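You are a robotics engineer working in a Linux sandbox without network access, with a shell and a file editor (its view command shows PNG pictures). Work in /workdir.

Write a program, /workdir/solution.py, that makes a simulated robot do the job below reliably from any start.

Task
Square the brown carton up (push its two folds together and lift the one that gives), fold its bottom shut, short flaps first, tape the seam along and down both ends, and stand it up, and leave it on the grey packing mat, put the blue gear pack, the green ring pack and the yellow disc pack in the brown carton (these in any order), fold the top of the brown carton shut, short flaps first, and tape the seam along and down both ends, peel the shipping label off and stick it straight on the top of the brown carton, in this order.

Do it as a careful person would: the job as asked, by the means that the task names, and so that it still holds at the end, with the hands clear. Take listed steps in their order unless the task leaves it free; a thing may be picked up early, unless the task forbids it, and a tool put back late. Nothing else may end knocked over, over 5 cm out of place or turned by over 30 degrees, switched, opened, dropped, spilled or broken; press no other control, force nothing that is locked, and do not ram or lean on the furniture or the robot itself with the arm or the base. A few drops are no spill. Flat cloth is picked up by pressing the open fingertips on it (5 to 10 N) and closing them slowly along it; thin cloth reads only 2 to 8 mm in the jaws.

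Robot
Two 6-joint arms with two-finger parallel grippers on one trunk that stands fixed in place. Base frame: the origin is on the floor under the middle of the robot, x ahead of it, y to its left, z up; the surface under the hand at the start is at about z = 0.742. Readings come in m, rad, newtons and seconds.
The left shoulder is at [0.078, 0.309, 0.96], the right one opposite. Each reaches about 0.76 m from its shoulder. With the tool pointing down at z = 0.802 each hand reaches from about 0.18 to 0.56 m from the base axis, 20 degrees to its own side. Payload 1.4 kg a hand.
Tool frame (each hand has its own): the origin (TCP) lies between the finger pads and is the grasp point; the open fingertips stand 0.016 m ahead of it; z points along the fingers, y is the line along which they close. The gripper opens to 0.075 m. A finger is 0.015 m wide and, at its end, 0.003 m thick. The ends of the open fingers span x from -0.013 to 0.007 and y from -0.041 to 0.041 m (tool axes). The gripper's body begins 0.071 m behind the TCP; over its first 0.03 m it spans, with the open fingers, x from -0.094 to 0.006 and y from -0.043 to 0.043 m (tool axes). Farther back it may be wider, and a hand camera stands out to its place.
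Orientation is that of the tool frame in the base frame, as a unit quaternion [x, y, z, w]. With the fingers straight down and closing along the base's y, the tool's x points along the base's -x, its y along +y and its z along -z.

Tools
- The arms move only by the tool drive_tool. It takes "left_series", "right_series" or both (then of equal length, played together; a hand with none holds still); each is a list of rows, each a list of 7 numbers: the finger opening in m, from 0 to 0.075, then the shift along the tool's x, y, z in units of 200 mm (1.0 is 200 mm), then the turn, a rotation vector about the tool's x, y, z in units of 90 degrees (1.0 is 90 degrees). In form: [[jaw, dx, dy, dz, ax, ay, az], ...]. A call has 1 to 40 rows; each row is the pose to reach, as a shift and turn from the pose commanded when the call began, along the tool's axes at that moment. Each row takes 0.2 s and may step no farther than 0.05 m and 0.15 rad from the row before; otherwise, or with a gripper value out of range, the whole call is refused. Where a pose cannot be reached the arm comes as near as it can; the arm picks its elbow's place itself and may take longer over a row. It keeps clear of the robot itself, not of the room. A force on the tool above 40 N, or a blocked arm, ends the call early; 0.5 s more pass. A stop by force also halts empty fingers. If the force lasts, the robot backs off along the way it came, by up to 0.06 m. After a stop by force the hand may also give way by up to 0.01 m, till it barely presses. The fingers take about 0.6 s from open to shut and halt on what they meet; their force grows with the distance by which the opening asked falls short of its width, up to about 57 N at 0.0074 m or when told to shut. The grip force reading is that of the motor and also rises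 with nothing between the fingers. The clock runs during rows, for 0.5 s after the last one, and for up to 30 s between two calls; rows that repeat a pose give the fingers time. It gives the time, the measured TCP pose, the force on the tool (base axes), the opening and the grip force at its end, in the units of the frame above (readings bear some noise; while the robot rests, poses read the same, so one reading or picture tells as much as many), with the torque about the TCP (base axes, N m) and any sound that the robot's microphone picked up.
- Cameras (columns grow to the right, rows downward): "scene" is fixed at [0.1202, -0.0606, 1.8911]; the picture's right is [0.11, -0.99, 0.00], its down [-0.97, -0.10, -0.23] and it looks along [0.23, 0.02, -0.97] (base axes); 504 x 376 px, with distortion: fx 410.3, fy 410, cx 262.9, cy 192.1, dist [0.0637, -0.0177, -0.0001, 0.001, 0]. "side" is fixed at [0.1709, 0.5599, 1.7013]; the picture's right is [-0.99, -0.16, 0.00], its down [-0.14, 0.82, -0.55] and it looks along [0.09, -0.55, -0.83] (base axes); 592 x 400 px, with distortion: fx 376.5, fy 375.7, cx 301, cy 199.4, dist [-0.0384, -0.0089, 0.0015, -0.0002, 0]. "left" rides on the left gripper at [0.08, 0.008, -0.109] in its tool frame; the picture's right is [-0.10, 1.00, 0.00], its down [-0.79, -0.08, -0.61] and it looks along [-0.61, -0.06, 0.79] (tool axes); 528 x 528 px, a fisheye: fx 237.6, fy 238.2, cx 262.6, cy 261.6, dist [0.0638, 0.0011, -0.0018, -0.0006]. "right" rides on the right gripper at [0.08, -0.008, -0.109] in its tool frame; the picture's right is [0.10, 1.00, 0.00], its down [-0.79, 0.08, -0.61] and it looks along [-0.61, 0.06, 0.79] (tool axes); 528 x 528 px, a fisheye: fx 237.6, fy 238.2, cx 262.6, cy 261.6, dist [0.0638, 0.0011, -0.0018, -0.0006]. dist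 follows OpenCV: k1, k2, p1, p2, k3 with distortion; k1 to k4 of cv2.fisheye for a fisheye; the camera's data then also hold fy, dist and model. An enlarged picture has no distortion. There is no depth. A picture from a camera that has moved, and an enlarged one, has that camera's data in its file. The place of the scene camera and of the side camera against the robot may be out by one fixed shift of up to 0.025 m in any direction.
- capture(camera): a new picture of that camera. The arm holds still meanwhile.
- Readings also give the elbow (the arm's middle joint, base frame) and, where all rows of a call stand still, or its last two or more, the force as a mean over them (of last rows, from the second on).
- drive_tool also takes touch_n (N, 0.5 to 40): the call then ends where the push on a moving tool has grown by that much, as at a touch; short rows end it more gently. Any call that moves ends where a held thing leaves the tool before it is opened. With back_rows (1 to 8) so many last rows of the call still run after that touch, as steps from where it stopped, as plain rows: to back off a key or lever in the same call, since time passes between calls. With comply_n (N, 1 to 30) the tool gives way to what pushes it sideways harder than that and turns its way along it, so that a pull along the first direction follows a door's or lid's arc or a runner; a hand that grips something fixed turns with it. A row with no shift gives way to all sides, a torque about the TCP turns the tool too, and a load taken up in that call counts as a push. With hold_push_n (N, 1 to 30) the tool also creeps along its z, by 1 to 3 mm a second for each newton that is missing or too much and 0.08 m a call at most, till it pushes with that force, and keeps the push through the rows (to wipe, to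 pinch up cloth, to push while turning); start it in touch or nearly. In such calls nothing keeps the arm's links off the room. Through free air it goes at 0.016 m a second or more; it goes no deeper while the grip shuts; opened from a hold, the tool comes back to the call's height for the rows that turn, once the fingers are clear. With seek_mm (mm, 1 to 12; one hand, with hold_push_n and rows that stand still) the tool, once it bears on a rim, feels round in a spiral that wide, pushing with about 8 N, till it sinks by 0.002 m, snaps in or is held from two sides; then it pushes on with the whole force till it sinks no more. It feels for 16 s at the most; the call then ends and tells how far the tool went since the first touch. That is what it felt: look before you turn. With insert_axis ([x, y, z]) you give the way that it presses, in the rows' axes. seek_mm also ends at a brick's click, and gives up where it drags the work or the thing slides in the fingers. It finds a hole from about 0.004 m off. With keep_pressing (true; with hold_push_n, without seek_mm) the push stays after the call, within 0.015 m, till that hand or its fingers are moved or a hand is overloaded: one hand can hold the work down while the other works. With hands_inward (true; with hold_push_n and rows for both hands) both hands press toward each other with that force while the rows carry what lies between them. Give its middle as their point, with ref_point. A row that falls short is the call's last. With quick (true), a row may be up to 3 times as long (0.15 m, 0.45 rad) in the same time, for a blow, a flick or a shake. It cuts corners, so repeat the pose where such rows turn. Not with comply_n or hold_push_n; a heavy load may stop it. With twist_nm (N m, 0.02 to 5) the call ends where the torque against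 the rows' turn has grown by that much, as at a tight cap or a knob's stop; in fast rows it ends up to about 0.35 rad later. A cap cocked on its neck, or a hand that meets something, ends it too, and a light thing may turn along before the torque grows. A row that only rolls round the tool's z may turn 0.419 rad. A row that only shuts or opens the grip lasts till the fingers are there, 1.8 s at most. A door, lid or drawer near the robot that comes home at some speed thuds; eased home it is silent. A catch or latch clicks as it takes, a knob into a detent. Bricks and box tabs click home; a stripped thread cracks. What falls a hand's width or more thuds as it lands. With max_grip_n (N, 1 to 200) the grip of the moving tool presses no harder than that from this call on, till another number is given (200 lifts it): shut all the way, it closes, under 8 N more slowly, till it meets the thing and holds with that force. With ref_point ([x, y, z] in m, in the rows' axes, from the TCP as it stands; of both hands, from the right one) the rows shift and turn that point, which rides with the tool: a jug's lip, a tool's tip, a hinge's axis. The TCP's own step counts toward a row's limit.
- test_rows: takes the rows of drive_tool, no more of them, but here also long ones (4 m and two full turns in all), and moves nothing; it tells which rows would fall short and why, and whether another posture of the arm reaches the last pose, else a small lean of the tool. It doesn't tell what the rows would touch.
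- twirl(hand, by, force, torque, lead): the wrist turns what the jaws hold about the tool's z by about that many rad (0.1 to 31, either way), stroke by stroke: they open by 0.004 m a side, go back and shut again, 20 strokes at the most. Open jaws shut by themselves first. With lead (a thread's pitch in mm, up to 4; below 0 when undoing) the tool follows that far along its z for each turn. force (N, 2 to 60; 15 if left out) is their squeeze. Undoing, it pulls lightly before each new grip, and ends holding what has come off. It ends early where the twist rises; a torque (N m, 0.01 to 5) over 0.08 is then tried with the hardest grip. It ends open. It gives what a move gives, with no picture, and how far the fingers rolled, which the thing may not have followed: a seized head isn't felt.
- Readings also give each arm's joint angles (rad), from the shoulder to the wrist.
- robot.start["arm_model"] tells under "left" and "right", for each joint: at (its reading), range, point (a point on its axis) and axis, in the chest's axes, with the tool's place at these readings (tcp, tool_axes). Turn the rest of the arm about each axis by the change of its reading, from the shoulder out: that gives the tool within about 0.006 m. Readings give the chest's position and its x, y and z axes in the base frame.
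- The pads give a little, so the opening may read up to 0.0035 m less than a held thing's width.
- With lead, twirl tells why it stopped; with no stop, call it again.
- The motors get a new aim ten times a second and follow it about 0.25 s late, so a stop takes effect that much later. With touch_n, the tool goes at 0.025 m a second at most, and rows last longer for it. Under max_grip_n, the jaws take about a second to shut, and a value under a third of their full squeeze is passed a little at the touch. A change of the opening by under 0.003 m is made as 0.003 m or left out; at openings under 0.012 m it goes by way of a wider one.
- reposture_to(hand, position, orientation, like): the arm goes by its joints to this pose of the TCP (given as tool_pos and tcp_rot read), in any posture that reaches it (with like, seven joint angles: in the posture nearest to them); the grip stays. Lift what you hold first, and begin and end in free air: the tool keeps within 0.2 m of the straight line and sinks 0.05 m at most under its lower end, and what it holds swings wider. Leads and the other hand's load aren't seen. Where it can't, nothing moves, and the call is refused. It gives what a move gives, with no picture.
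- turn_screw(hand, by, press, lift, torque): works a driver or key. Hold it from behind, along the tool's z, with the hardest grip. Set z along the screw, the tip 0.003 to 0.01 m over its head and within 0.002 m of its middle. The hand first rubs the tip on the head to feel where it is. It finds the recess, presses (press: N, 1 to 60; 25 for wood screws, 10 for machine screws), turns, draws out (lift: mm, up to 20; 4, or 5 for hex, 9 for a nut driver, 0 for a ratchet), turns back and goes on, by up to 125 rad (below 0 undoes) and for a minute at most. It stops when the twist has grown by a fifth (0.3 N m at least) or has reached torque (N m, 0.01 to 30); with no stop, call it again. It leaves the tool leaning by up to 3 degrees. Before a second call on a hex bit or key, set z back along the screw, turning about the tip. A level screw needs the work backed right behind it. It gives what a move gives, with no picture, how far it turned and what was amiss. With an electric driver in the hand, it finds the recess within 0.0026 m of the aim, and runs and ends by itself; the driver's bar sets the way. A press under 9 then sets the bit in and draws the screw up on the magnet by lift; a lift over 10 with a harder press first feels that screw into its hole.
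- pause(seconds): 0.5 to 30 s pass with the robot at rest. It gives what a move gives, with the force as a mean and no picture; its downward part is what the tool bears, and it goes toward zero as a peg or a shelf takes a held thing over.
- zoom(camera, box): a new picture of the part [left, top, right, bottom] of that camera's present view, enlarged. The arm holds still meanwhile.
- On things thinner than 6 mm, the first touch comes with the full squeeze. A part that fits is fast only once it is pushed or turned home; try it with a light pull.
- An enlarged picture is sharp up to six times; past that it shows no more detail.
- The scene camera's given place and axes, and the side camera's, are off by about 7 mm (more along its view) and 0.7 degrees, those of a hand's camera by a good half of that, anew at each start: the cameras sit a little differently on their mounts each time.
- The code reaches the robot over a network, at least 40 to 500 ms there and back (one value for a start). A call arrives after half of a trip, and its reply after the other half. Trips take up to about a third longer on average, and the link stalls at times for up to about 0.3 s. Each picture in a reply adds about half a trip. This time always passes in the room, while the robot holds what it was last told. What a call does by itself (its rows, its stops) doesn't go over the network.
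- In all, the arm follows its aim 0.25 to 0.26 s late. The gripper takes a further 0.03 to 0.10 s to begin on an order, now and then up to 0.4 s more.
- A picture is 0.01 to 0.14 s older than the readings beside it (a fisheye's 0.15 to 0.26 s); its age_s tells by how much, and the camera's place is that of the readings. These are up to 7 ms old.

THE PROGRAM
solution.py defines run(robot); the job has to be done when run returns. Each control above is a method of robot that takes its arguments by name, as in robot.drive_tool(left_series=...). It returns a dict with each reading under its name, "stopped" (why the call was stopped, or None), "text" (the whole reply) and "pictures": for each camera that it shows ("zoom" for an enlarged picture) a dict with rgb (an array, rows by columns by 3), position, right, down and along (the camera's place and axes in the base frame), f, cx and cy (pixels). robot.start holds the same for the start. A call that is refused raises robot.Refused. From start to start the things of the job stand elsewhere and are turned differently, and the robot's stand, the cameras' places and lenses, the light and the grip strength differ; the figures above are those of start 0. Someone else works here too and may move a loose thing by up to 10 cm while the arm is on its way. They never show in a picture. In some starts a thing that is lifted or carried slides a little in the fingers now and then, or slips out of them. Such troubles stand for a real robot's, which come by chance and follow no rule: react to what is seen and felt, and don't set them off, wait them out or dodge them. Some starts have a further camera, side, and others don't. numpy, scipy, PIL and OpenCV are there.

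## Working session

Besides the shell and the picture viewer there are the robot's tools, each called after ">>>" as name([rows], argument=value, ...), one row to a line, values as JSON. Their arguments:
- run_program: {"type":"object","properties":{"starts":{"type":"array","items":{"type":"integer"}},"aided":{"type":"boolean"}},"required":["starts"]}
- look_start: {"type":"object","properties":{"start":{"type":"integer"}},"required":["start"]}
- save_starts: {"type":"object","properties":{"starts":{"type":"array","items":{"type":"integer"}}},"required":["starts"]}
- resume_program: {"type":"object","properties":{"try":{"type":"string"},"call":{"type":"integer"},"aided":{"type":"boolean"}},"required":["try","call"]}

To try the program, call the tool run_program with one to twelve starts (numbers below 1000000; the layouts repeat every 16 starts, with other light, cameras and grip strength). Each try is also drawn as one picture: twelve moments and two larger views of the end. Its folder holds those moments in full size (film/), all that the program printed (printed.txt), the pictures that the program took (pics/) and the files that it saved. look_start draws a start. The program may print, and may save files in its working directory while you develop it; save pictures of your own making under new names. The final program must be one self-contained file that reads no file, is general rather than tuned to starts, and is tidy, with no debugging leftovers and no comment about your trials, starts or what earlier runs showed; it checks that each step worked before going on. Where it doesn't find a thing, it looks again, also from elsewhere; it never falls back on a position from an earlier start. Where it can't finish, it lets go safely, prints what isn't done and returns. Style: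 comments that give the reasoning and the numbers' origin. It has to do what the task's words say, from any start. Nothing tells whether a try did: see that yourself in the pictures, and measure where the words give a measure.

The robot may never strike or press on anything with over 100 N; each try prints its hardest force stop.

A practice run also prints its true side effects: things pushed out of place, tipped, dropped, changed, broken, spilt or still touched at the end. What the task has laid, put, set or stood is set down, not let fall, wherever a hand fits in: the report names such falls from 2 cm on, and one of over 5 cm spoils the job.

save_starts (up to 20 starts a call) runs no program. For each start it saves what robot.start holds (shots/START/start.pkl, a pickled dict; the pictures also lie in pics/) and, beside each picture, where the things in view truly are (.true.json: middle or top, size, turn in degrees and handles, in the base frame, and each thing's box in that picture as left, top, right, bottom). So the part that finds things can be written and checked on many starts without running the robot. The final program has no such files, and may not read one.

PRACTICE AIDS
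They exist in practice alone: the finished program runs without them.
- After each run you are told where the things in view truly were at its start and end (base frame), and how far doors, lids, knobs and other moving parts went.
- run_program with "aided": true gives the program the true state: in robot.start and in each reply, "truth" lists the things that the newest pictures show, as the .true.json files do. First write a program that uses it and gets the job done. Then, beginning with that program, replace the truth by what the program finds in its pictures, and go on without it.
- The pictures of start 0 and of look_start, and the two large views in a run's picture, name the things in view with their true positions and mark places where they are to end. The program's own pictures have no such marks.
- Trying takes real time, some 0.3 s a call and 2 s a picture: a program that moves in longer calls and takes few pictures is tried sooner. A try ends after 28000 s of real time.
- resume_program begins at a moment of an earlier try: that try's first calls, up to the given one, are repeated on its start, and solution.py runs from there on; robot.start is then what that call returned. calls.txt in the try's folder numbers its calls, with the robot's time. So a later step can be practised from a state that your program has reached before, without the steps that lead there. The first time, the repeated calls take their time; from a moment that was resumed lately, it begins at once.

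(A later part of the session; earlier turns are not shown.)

```bash
cd /workdir; sed -n '/^class Arm/,/^def box_gaps/p' prog/p1_arm.py; sed -n '/^def plan_path/,$p' prog/p1_arm.py
```

```text
class Arm:
    """One arm: what it reads, what it was told, and the model that links both to where the hand truly is."""

    def __init__(self, name):
        self.name = name
        self.error, self.error_cov = ERROR_MEAN, np.diag(ERROR_SD ** 2)
        self.reading = self.q = self.gap = self.force = None
        self.command = None                     # the pose that the robot was last told, as it reads poses
        self.aim = None                         # the true pose that was meant by it
        self.in_step = False                    # False after a stop, when the command is only roughly known
        self.idle = False                       # True while it only stands where its last task has left it
        self.jaw = OPEN
        self.tints = []                         # the colour cast of its camera, picture by picture
        self.lean = np.zeros(6)                 # -1..1: on which side of its dead band each joint trails
        self.push, self.point = np.zeros(3), TIP    # the force that the tool is to exert, and where
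        self.held, self.load = None, np.eye(4)      # the thing that it carries, and its pose in the tool's frame
        self.source = None                          # where that thing lay, and the opening with which it was taken

    @property
    def weight(self):
        return 9.81 * self.held.mass if self.held else 0

    def base(self, error=None):
        error = self.error if error is None else error
        return nudged(pose(ARM_BASE[self.name]), error[6:12]) @ pose(-ARM_BASE[self.name])

    def set_error(self, error):
        """With a new model, the standing command means another pose."""
        meant = self.joints(self.aim)[0] - self.error[:6]
        self.error, self.aim = error, self.pose_at(meant, error)

    def torques(self, q, push):
        """Joint torques from the arm's own weight (link masses estimated), and from the load and the push."""
        T, joint_axes, pivots = chain(self.name, q)

        def of(point, force, joints=6):
            return (np.cross(point - pivots, force) * joint_axes).sum(1) * (np.arange(6) < joints)

        links = [((pivots[j] + pivots[j + 1]) / 2, mass, j + 1) for j, mass in ((1, 1.2), (2, 0.9), (3, 0.45))]
        links += [(pivots[4], 0.35, 5), (carry(T, (-0.035, 0, -0.1)), 0.75, 6)]
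        own = sum(of(centre, -9.81 * mass * Z, joints) for centre, mass, joints in links)
        return own, of(place(T @ self.load), -self.weight * Z) + of(carry(T, self.point), -push)

    def link_angles(self):
        """The links' angles by the readings, but for the joint offsets."""
        return self.q - PLAY * self.lean + GIVE * sum(self.torques(self.q, self.push))

    def pose_at(self, link_angles, error):
        return self.base(error) @ chain(self.name, link_angles + error[:6])[0]

    @property
    def pose(self):
        return self.pose_at(self.link_angles(), self.error)

    def where(self):
        return carry(self.pose, self.point)

    def lag(self):
        return carry(self.aim, self.point) - self.where()

    def joints(self, T):
        """True joint angles for true tool poses, and the room (rad) that is left to the nearest limit."""
        q, slack = solve(self.name, inverse(self.base()) @ T)
        read = q - self.error[:6]
        return q, np.minimum(np.minimum(read - JOINT_LOW, JOINT_HIGH - read).min(-1), slack)

    def tool(self, q):
        return self.base() @ chain(self.name, q)[0]

    def spheres(self, q, gap=None):
        """The arm, the hand and its load as spheres, for true joint angles."""
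        T, joint_axes, pivots = chain(self.name, q)
        shoulder, elbow, upper, lower = (pivots[..., j, :] for j in (1, 2, 3, 4))
        out = -MIRROR[self.name] * joint_axes[..., 4, :]
        along = unit(upper - elbow)
        raised = elbow + 0.058 * unit(np.cross(along, joint_axes[..., 1, :])) + 0.014 * along
        # Round the elbow, the radii are those by which the robot keeps its arms apart (probed with test_rows).
        rows = [(lower + out * 0.04, lower + out * 0.075, (0.034, 0.034)), (upper, upper + out * 0.06, (0.036, 0.036)),
                (raised, upper, (0.04, 0.064, 0.042, 0.038, 0.038, 0.038)),
                ((shoulder + elbow) / 2, elbow, (0.046, 0.051, 0.059))]
        links = np.stack([np.concatenate([a + (b - a) * k / (len(radii) - 1), 0 * a[..., :1] + radius], -1)
                          for a, b, radii in rows for k, radius in enumerate(radii)], -2)
        hand = carry_spheres(T, hand_spheres(self.name, self.jaw if gap is None else gap))
        load = [carry_spheres(T @ self.load, self.held.spheres)] if self.held else []
        spheres = np.concatenate([hand, links, *load], -2)
        spheres[..., :3] = spheres[..., :3] @ axes(self.base()).T + place(self.base())
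        return spheres

    def body(self):
        return self.spheres(self.joints(self.aim)[0])

    def bearable(self, push, most=20):
        """The push, cut down to `most` N and to what turns the command 0.3 rad off the soft arm's pose. Not far
        beyond that, the robot takes the arm for blocked."""
        q = self.joints(self.aim)[0]
        pushes = np.outer(np.linspace(1, 0.3, 15), push * min(1, most / (norm(push) + 1e-9)))
        return next((push for push in pushes if norm(self.torques(q, push)[1] / STIFFNESS @ chain(self.name, q)[1]) < 0.3),
                    pushes[-1])

    def command_for(self, q, push, before):
        """The command that brings the links to q with the tool exerting `push`: it leads the joints by their
        dead band, on the side toward which they go, and by their load over their stiffness."""
        self.lean = np.clip(self.lean + (q - before) / 0.002, -1, 1)
        own, load = self.torques(q, push)
        motor = q - self.error[:6] + PLAY * self.lean - GIVE * (own + load)
        band = DEAD_BAND + DEAD_BAND_PER_LOAD * np.abs(own + load)
        told = np.clip(motor + band * self.lean - DROOP * own - load / STIFFNESS, JOINT_LOW + 0.01, JOINT_HIGH - 0.01)
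        told[2] = max(told[2], 0.3)     # short of the stretched arm, which the robot calls out of reach
        return chain(self.name, told)[0]


# ---------------------------------------------------------------------------------------------------------
# Keeping clear. Obstacles are boxes (pose, half sizes), by name.
# ---------------------------------------------------------------------------------------------------------
def box_gaps(spheres, box):
def plan_path(arm, goal, boxes, other_arm, margin):
    """A joint path to `goal` by two trees that grow toward each other (RRT-connect), then cut short. It
    keeps the margin from everything that its two ends keep it from."""
    start = arm.joints(arm.aim)[0]
    rng = np.random.default_rng(0)
    weight = vec(0.5, 0.45, 0.35, 0.25, 0.2, 0.12)      # about how far the hand moves per rad of each joint
    at_ends = gaps(arm.spheres(np.array([start, goal])), boxes, other_arm)

    def free(a, b):
        q = np.linspace(a, b, int(norm((b - a) * weight) / 0.012) + 2)
        # Near an end that lies closer to something, the margin shrinks to what that end has.
        eased = [gap - 0.003 + 0.15 * norm((q - end) * weight)[:, None] for gap, end in zip(at_ends, (start, goal))]
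        return (gaps(arm.spheres(q), boxes, other_arm) >= np.minimum(margin, np.minimum(*eased))).all()

    def branch(tree, node):
        return branch(tree, node[1]) + [node[0]] if node else []

    if free(start, goal):
        return [start, goal]
    low = np.maximum(np.minimum(start, goal) - 0.7, JOINT_LOW + arm.error[:6] + vec(0, 0, 0.4, 0.1, 0.1, 0.1))
    high = np.minimum(np.maximum(start, goal) + 0.7, JOINT_HIGH + arm.error[:6] - 0.1)
    trees = [[(start, None)], [(goal, None)]]
    for count in range(3000):
        tree, facing = trees[count % 2], trees[1 - count % 2]
        target = rng.uniform(low, high)
        near = min(tree, key=lambda node: norm((node[0] - target) * weight))
        new = near[0] + (target - near[0]) * min(1, rng.uniform(0.03, 0.25) / norm((target - near[0]) * weight))
        if free(near[0], new):
            tree.append((new, near))
            meet = min(facing, key=lambda node: norm((node[0] - new) * weight))
            if free(new, meet[0]):
                path = (branch(tree, tree[-1]) + branch(facing, meet)[::-1])[::1 - 2 * (count % 2)]
                break
    else:
        raise Mishap(f"the {arm.name} hand finds no free way")
    for _ in range(25):
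        i, j = np.sort(rng.integers(0, len(path) - 1, 2))
        a, b = (path[k] + (path[k + 1] - path[k]) * rng.random() for k in (i, j))
        if i < j and free(a, b):
            path = path[:i + 1] + [a, b] + path[j + 1:]
    return path
```

```bash
cd /workdir; sed -n '60,99p' runs/102_start21/log.txt | cut -c1-200; sed -n '/^def box_gaps/,/^def plan_path/p' prog/p1_arm.py; sed -n '425,460p' runs/102_start21/calls.txt | cut -c1-140
```

```text
  saw 312 gun 0.87 [518 -691 771] yaw 10.0 [] moved [1 0 1] [0.2 -0.1 0.5]
  saw 314 gun 0.59 [517 -690 771] yaw 10.5 [] moved [-1 2 0] [-0.4 0.4 0.5]
  saw 322 gun 0.13 [-57 18 44] yaw 178.9 [] moved [0 1 -0] [-0.1 -0.1 -0.1]
  saw 334 gun 0.69 [435 -660 770] yaw 23.4 [] moved [0 2 1] [0.1 -0.1 -0.7]
  saw 336 gun 0.89 [435 -662 771] yaw 22.9 [] moved [-0 -1 1] [0.1 -0.1 -0.5]
  saw 347 gun 0.58 [47 -20 10] yaw 0.6 [] moved [1 -1 0] [-0.0 0.2 0.3]
    check 350 0.87 0.69 [3 -1 -0]
  saw 353 gun 0.55 [47 -19 9] yaw 0.9 [] moved [-0 2 -0] [-0.0 -0.5 0.3]
   no rip wall 3
   no rip wall 3
   no rip wall 3
Trouble with the step 'tape the bottom': the tape doesn't take.
   >> 368 ['heard: snap']
  saw 369 gun 0.61 [47 -20 9] yaw 0.7 [] moved [0 -2 -0] [-0.0 -0.2 -0.2]
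   fits [-0.22 0.82]
  saw 382 carton 0.82 [413 -188 870] yaw -87.1 [88 52 83 88 98 1 1 1 2] moved [-19 80 -0] [0.6 0.2 0.9]
      err [1.0 -1.3 3.3] 0.1 bbf=53 fbf=53 lbf=96 rbf=100 btf=0 ftf=1 ltf=1 rtf=0 bw=92 lw=88 rw=88
    check 385 0.51 0.51 [1 -1 -1]
   fits [-0.14 0.84]
  saw 395 carton 0.84 [409 -223 869] yaw -106.0 [87 51 83 89 98 1 0 1 1] moved [-31 38 -0] [-0.1 -0.1 -20.5]
      err [0.3 -0.7 2.8] 0.1 bbf=53 fbf=51 lbf=96 rbf=100 btf=2 ftf=1 ltf=1 rtf=0 bw=93 lw=87 rw=87
    check 398 0.50 0.40 [1 -0 0]
      elsewhere 0.33 [9 -15 -1]
  saw 408 carton 0.77 [434 -257 870] yaw -86.4 [90 52 83 89 97 -0 -0 1 0] moved [-6 3 1] [-0.4 -0.3 -0.9]
      err [0.9 0.5 3.2] -0.2 bbf=53 fbf=51 lbf=96 rbf=100 btf=2 ftf=1 ltf=1 rtf=0 bw=89 lw=91 rw=91
  saw 411 gun 0.88 [439 -663 771] yaw 24.3 [] moved [0 -2 1] [-0.1 -0.3 1.3]
  saw 413 gun 0.72 [439 -663 772] yaw 23.2 [] moved [-0 -0 1] [0.1 -0.2 -1.1]
  saw 419 gun 0.51 [48 -20 5] yaw 0.3 [] moved [0 -1 -0] [0.0 -0.6 0.5]
    check 423 0.82 0.63 [2 -1 0]
  saw 426 gun 0.64 [47 -18 5] yaw 0.8 [] moved [-0 1 0] [-0.1 -0.1 0.5]
Trouble with the step 'tape the bottom': the gun is caught.
Trouble with the step 'tape the bottom': the right hand finds no free way.
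Trouble with the step 'tape the bottom': the right hand finds no free way.
   >> 448 ['heard: snap']
Trouble with the step 'tape the bottom': the right hand finds no free way.
Trouble with the step 'tape the bottom': the right hand finds no free way.
Trouble with the step 'tape the bottom': the right hand finds no free way.
Trouble with the step 'draw the hands clear': the right hand finds no free way.
Trouble with the step 'draw the hands clear': the right hand finds no free way.
Trouble with the step 'draw the hands clear': the right hand finds no free way.
def box_gaps(spheres, box):
    frame, half = box
    outside = np.abs((spheres[..., :3] - place(frame)) @ axes(frame)) - half
    return norm(np.maximum(outside, 0)) + np.minimum(outside.max(-1), 0) - spheres[..., 3]


def sphere_gap(spheres, others):
    """Least gap between each set of spheres of a stack and one other set."""
    a, b = spheres[..., :3], others[:, :3]
    squares = (a * a).sum(-1)[..., None] + (b * b).sum(-1) - 2 * a @ b.T
    return (np.sqrt(np.maximum(squares, 0)) - spheres[..., 3:] - others[:, 3]).min((-1, -2))


def own_gap(spheres):
    """Least gap between a hand and its own upper arm and base, with the radii that test_rows asks for."""
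    middle, elbow = spheres[..., ARM_SPHERES - 3, :3], spheres[..., ARM_SPHERES - 1, :3]
    shoulder = 2 * middle - elbow
    own = np.stack([shoulder - 0.1 * Z, shoulder - 0.05 * Z, shoulder, (shoulder + middle) / 2, middle], -2)
    hand = spheres[..., :HAND_SPHERES:3, None, :]
    return (norm(hand[..., :3] - own[..., None, :, :]) - hand[..., 3] - 0.06).min((-1, -2))


def gaps(spheres, boxes, other_arm):
    """Least gap to each box, to the other arm and to the arm's own base."""
    return np.stack([box_gaps(spheres, box).min(-1) for box in boxes]
                    + [sphere_gap(spheres, other_arm), own_gap(spheres)], -1)


def plan_path(arm, goal, boxes, other_arm, margin):
425 823.1 s drive_tool
426 823.2 s capture
427 824.8 s drive_tool
428 826.0 s drive_tool
429 827.4 s drive_tool
430 828.8 s drive_tool
431 830.2 s drive_tool
432 831.4 s drive_tool
433 832.6 s drive_tool
434 834.2 s drive_tool
435 836.0 s drive_tool
436 837.2 s drive_tool
437 839.5 s drive_tool
438 842.1 s drive_tool
439 844.1 s drive_tool
440 845.5 s drive_tool
441 847.5 s drive_tool
442 849.1 s drive_tool
443 856.3 s drive_tool
444 876.5 s drive_tool
445 877.9 s drive_tool
446 879.5 s drive_tool
447 880.5 s drive_tool
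448 899.7 s drive_tool
449 901.1 s drive_tool
450 902.7 s drive_tool
451 903.7 s drive_tool
452 922.6 s drive_tool
453 924.0 s drive_tool
454 925.6 s drive_tool
455 926.6 s drive_tool
456 947.0 s drive_tool
457 948.5 s drive_tool
458 950.1 s drive_tool
459 951.3 s drive_tool
460 970.5 s drive_tool
```

```bash
cd /workdir; sed -n '1,150p' prog/p8_fill.py; sed -n '/^def take_view/,/^def find_mat/p' prog/p3_vision.py
```

```text
# ---------------------------------------------------------------------------------------------------------
# The packs. The hand fits into the carton only straight down, lengthwise and within 0.009 m of its middle, and
# the short top flaps need both ends free. So the first long pack is pushed aside, the second one takes its
# place, and the small one goes on top of that.
# ---------------------------------------------------------------------------------------------------------
FLOOR = 0.007               # over the mat: two layers of flaps
PACK_OPENING, PACK_SQUEEZE = 0.066, 35
OVER_FLAPS = MAT_Z + 0.235  # a height of the TCP at which a held pack clears the open flaps


def pack_grip(pack, tilt=0, along=0):
    """In the pack's frame: the fingers close across its width and reach 0.014 m down its sides."""
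    return holding(np.multiply.outer(along, X) + Z * (pack.halves[0, 2] - 0.014), attitude(0, tilt))


def alike(pack, share):
    """One of the poses in which the pack would lie just as it does, for a share from 0 to 1."""
    count = 2 if pack.halves[0, 0] > 1.2 * pack.halves[0, 1] else 4
    return pack.pose @ pose(0 * Z, turn(Z, np.floor(share * count) * 360 / count))


def way_down(tools, lean):
    """From over the open flaps down to poses of the right hand. So high up, its wrist may have to lean outward."""
    outward = unit((place(tools) - ARM_BASE["right"]) * (1, 1, 0))
    tops = np.concatenate([(OVER_FLAPS - place(tools)[..., 2:]) * Z, np.cross(outward, Z) * np.radians(lean)[..., None]], -1)
    return np.stack([nudged(tools, tops * np.repeat(shares, 3)) for shares in ((1, 1), (0.65, 0.25), (0.3, 0), (0, 0))], -3)


def inside(carton, pack):
    """Where the pack lies in the carton (along, across, up), or None if it isn't in there."""
    at = carry(inverse(carton.foot), place(pack.pose))
    return at if (np.abs(at) < (LENGTH / 2, WIDTH / 2, 2 * SHORT_CREASE)).all() else None


def take_pack(rig, arm, pack, like, grip):
    pack.pose = like
    pick_up(rig, arm, pack, like @ grip, PACK_OPENING, 2 * pack.halves[0, 1], PACK_SQUEEZE)


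def upright_grips(rig, pack, poses):
    """How well the right hand could take the pack from straight above at each of these poses."""
    grips = poses @ pack_grip(pack)
    return np.minimum(*(rig.freedom(rig.right, T, PACK_OPENING, but=[pack.name], beside=FAR_AWAY)
                        for T in (grips, hovering(grips))))


def free_spots(rig, pack):
    """Poses on the table, the freest first; if possible, only those at which the right hand takes the pack upright."""
    near = max(0.25, rig.mat[0, 3] - 0.18)      # the table ends 0.23 m before the mat's middle
    spots = flat_pose(*np.mgrid[near:near + 0.17:0.02, -0.08:0.24:0.02, 0:360:22.5].reshape(3, -1), pack.rest_z)
    gap = np.min([box_gaps(carry_spheres(spots, pack.spheres), box).min(1) for box in rig.obstacles([pack.name, "table"])], 0)
    spots = spots[np.argsort(-gap)][:max((gap > 0.025).sum(), 1)]
    ready = spots[upright_grips(rig, pack, spots) > 0.6]
    return ready if len(ready) else spots


def bring_pack(rig, pack, spots):
    """A leaning hand reaches farther. It brings the pack to one of the spots."""
    def make(share, tilt, along, rank, way_round):
        likes, grips = alike(pack, share), pack_grip(pack, tilt, along * (pack.halves[0, 0] - 0.016))
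        goals = spots[(rank * len(spots)).astype(int)] @ flat_pose(0, 0, 180 * (way_round > 0), 0)
        way = np.stack([likes @ grips, goals @ grips], 1)
        return np.concatenate([way, hovering(way)], 1), likes, goals, grips

    arm, (_, like, goal, grip) = first_of(lambda arm: (arm, rig.plan(
        arm, f"bring the {pack.name}", make, [(0, 1), (-35, 10, 60), (-1, 0, 1), (0, 0, 0.999), (-1, 1)],
        dict.fromkeys(range(4), {}), gap=PACK_OPENING, but=[pack.name], beside=FAR_AWAY)), rig.arms)
    rig.park(rig.other(arm))
    take_pack(rig, arm, pack, like, grip)
    rig.travel(arm, hovering(goal, 0.04) @ inverse(arm.load))
    set_down(rig, arm, goal, PACK_OPENING)


def lower_pack(rig, carton, across, floor):
    """Takes the held pack down through the middle of the opening, then over to `across`, and sets it down."""
    arm, pack = rig.right, rig.right.held
    opening = 2 * pack.halves[0, 1] + 0.007
    packs = [thing.name for thing in rig.things if thing.name.endswith("pack")]
    above = 0.005 * (floor == FLOOR)        # any deeper, the wrist would land on the edge of the front flap

    def make(way_round, along, middle, lean):
        # A pack that has sunk or tipped in the fingers touches down with its lowest corner.
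        below = carry(arm.load, pack.halves[0] * list(itertools.product((-1, 1), repeat=3)))[:, 2].max()
        puts = pose(np.c_[along, middle, 0 * along + floor + below], attitude(180 * (way_round > 0), 0))
        return way_down(carton.foot @ hovering(puts, 0.014), lean), carton.foot @ shifted(puts, np.outer(across - middle, Y))

    def plan():
        return rig.plan(arm, f"put the {pack.name} in", make, [(-1, 1), (-0.012, 0, 0.012), (-0.01, 0, 0.01), (0, 0, 30)],
                        dict.fromkeys(range(4), {}), gap=opening, but=["carton", *packs], touched=carton.boxes(),
                        beside=FAR_AWAY)

    rig.travel(arm, plan()[0][0])
    see_held(rig, arm)
    confirm(rig, arm, carton)
    way, put = plan()
    arm.point = TIP
    rig.travel(arm, way[0])
    rig.settle(arm, way[1], 0.002, step=0.015)
    rig.move({arm: [way[2], hovering(put, 0.04)]}, step=0.012)
    watch(rig, arm)  #dev
    set_down(rig, arm, put @ arm.load, opening, above)
    rig.move({arm: way[1::-1]}, step=0.02)


def look_inside(rig, carton, pack):
    """Looks from straight above, past the open flaps, and corrects the poses of the carton and of the pack."""
    arm = rig.right

    def make(azimuth, tilt, roll, height):
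        tools = holding(carry(carton.foot, np.outer(height, Z)), attitude(azimuth, tilt, roll), camera_place(arm.name))
        return [only(in_sight(arm, tools, carton.corners()[:32]) > 0.95, tools[:, None])]

    tools, = rig.plan(arm, "look into the carton", make, [(-180, 180), (0, 15, 45), (-180, 180), (0.3, 0.34, 0.4)], {0: {}})
    rig.travel(arm, tools[0])
    view, before = take_view(rig, arm), carton.pose
    carton.fit([view], np.r_[on_table(0.01, 4), np.full(9, 2)], reaches=(14, 10, 7, 5, 3))
    report(rig, carton, [view], (before, 0))  #dev
    pack.pose = carton.pose @ inverse(before) @ pack.pose
    old = pack.pose  #dev
    shift, yaw = (0.008, 8) if pack.share else (0.03, 45)       # one that has fallen in may lie anyhow
    pack.fit([view], np.r_[shift, shift, 0.003, np.radians([2, 2, yaw])], (1000, 300, 300))
    report(rig, pack, [view], (old, 0))  #dev


def push_aside(rig, carton, pack, side):
    """The shut fingertips go down beside the pack and push it to a long wall."""
    arm, (along, across, up) = rig.right, inside(carton, pack)
    behind, last = side * across - pack.halves[0, 1], WIDTH / 2 - 2 * pack.halves[0, 1]
    # 0.01 m above their end, where they meet the pack's edge, the fingers are 0.009 m thick on either side.
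    track = np.array([(np.clip(along, -0.006, 0.006), side * b, up + pack.halves[0, 2] + z) for b, z in (
        (behind - 0.016, 0.01), (behind - 0.016, -0.01), (behind - 0.009, -0.01), (last - 0.009, -0.01), (last - 0.018, 0.01))])

    def make(way_round, first, second, lean):
        leans = side * (np.outer(first, (1, 1, 1, 0, 0)) + np.outer(second, (0, 0, 0, 1, 1)))
        way = carton.foot @ holding(track, turn(X, leans) @ attitude(180 * (way_round > 0), 0)[:, None])
        return [np.concatenate([way_down(way[:, 0], lean), way[:, 1:-1], way_down(way[:, -1], lean)[:, ::-1]], 1)]

    # The wrist may brush the edge of a long flap, which gives.
    way, = rig.plan(arm, f"push the {pack.name} aside", make, [(-1, 1), (-20, -5, 5), (-5, 0, 15), (0, 0, 30)],
                    dict.fromkeys((0, 1, 2, 4, 6, 9, 10), {}), -0.15, gap=0, but=["carton", pack.name],
                    touched=carton.boxes(), beside=FAR_AWAY)
    arm.point = TIP
    rig.travel(arm, way[0], 0)
    rig.move({arm: way[1:3]}, step=0.02)
    rig.settle(arm, way[3], 0.002, step=0.015)
    rig.move({arm: way[4:6]}, step=0.005)
    rig.move({arm: way[6]}, {arm: FRICTION * 9.81 * pack.mass * side * carton.pose[:3, 1]}, step=0.004, rest=3)
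    watch(rig, arm)  #dev
def take_view(rig, arm):
    """A picture of this hand. Where the mat shows, it corrects the camera's pose and the arm's model."""
    picture = rig.read(rig.robot.capture(camera=arm.name))["pictures"][arm.name]
    camera = camera_model(arm, picture)
    view = View(picture, camera(arm.error))
    view.fit = 0
    for each in rig.arms:
        view.hide(each.spheres(each.joints(each.pose)[0], each.gap)[:ARM_SPHERES])
    view.hide_box(*rig.boxes["crossbar"])
    if rig.mat is not None:
        J = slope(lambda error: twist_between(view.frame, camera(error)), arm.error)
        loaded = norm(arm.push) + arm.weight
        cov = J @ arm.error_cov @ J.T + np.diag((PICTURE_SD * (1 + loaded / 2)) ** 2)
        twist, cov_after, view.fit = fit_mat(view, rig.mat, cov)
        if view.fit > 0.25 and twist @ np.linalg.solve(cov, twist) < 50:
            learn(arm, J, cov, twist, cov_after)
            view.frame = nudged(view.frame, twist)
            inside, outside = (view.sample(view.log, view.project(carry(rig.mat, MAT_POINTS + MAT_OUTWARD * w)))
                               for w in (-0.005, 0.005))
            good = mat_to_table(inside, outside)
            if good.sum() > 25:
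                arm.tints.append(np.median(view.tint(inside[good]), 0) - MAT_TINT)
    view.mount = inverse(arm.pose) @ camera(arm.error)
    if arm.tints:
        view.white = np.median(arm.tints, 0)
    return view


def calibrate_mount(arm, views, given_mount):
    """Ties the fingertips to the camera. The brightest value of each pixel over several pictures shows the dark
    open fingers on a light ground; their outline (tool frame) was measured in such pictures."""
    corners = [(-0.0391, 0.0378, -0.03), (-0.0078, 0.0378, 0.016), (0.0052, 0.0378, 0.016),
               (0.0052, 0.0406, 0.016), (0.0077, 0.0438, -0.0141), (0.0077, 0.0505, -0.03)]
    points, along = polygon(corners, 0.0025, closed=False)
    outward = np.where(points[:, 1:2] < 0.0379, -Y, np.where(points[:, 2:] > 0.0159, Z, Y))
    points, along, outward = (np.vstack([a, a * (1, -1, 1)]) for a in (points, along, outward))
    view = View(dict(views[0].lens, rgb=np.max([v.lens["rgb"] for v in views], 0)), given_mount)

    def seen_as(twist):
        return given_mount @ inverse(nudged(given_mount, twist))

    def likeness(twists):
        inside, outside = (view.sample(view.log, view.project(carry(seen_as(twists), points + outward * w)))
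                           for w in (-0.0012, 0.0012))
        return np.clip((outside - inside).min(-1), 0, 0.8).mean(-1)

    def outline(*_):
        return np.zeros(len(points), int), points, along, outward, lambda i, o: (o - i).min(-1) > 0.35

    mean, cov = arm.error[12:], arm.error_cov[12:, 12:]
    guess = search(likeness, mean, 2 * cov, (2000, 500, 500, 500), np.random.default_rng(0))
    twist, cov_after, fit = refine([view], lambda t: seen_as(t)[None], outline, guess, mean, cov, (5, 3, 3))
    if fit > 0.6:
        learn(arm, np.eye(18)[12:], cov, twist - mean, cov_after)


def in_sight(arm, tools, points):
    """For a stack of tool poses: the share of the points that the hand's camera shows beside its fingers."""
    p = (carry(inverse(tools), points) - camera_place(arm.name)) @ turn(Y, -37.7)
    angle = np.arctan2(norm(p[..., :2]), p[..., 2])
    down, aside = np.moveaxis(unit(p[..., :2]) * angle[..., None] * (-1, 1), -1, 0)
    return ((angle < 1.08) & (down < np.maximum(-0.1, np.abs(aside) - 0.42))).mean(-1)


def viewpoints(rig, arm, points, distance, elevation=(35, 90), count=3000):
    """Tool poses, free and within reach, from which the camera shows most of the points; and that share."""
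    rng = rig.rng
    R = attitude(rng.uniform(-180, 180, count), 90 - rng.uniform(*elevation, count), rng.uniform(-180, 180, count))
    eye = points.mean(0) - R @ (turn(Y, -10) @ Z) * rng.uniform(*distance, (count, 1))
    tools = holding(eye, R, camera_place(arm.name))
    tools = tools[arm.joints(tools)[1] > 0.2][:300]
    tools = tools[gaps(arm.spheres(arm.joints(tools)[0]), rig.obstacles(), rig.other(arm).body()).min(-1) > 0.03]
    return tools, in_sight(arm, tools, points)


def find_mat(rig):
```

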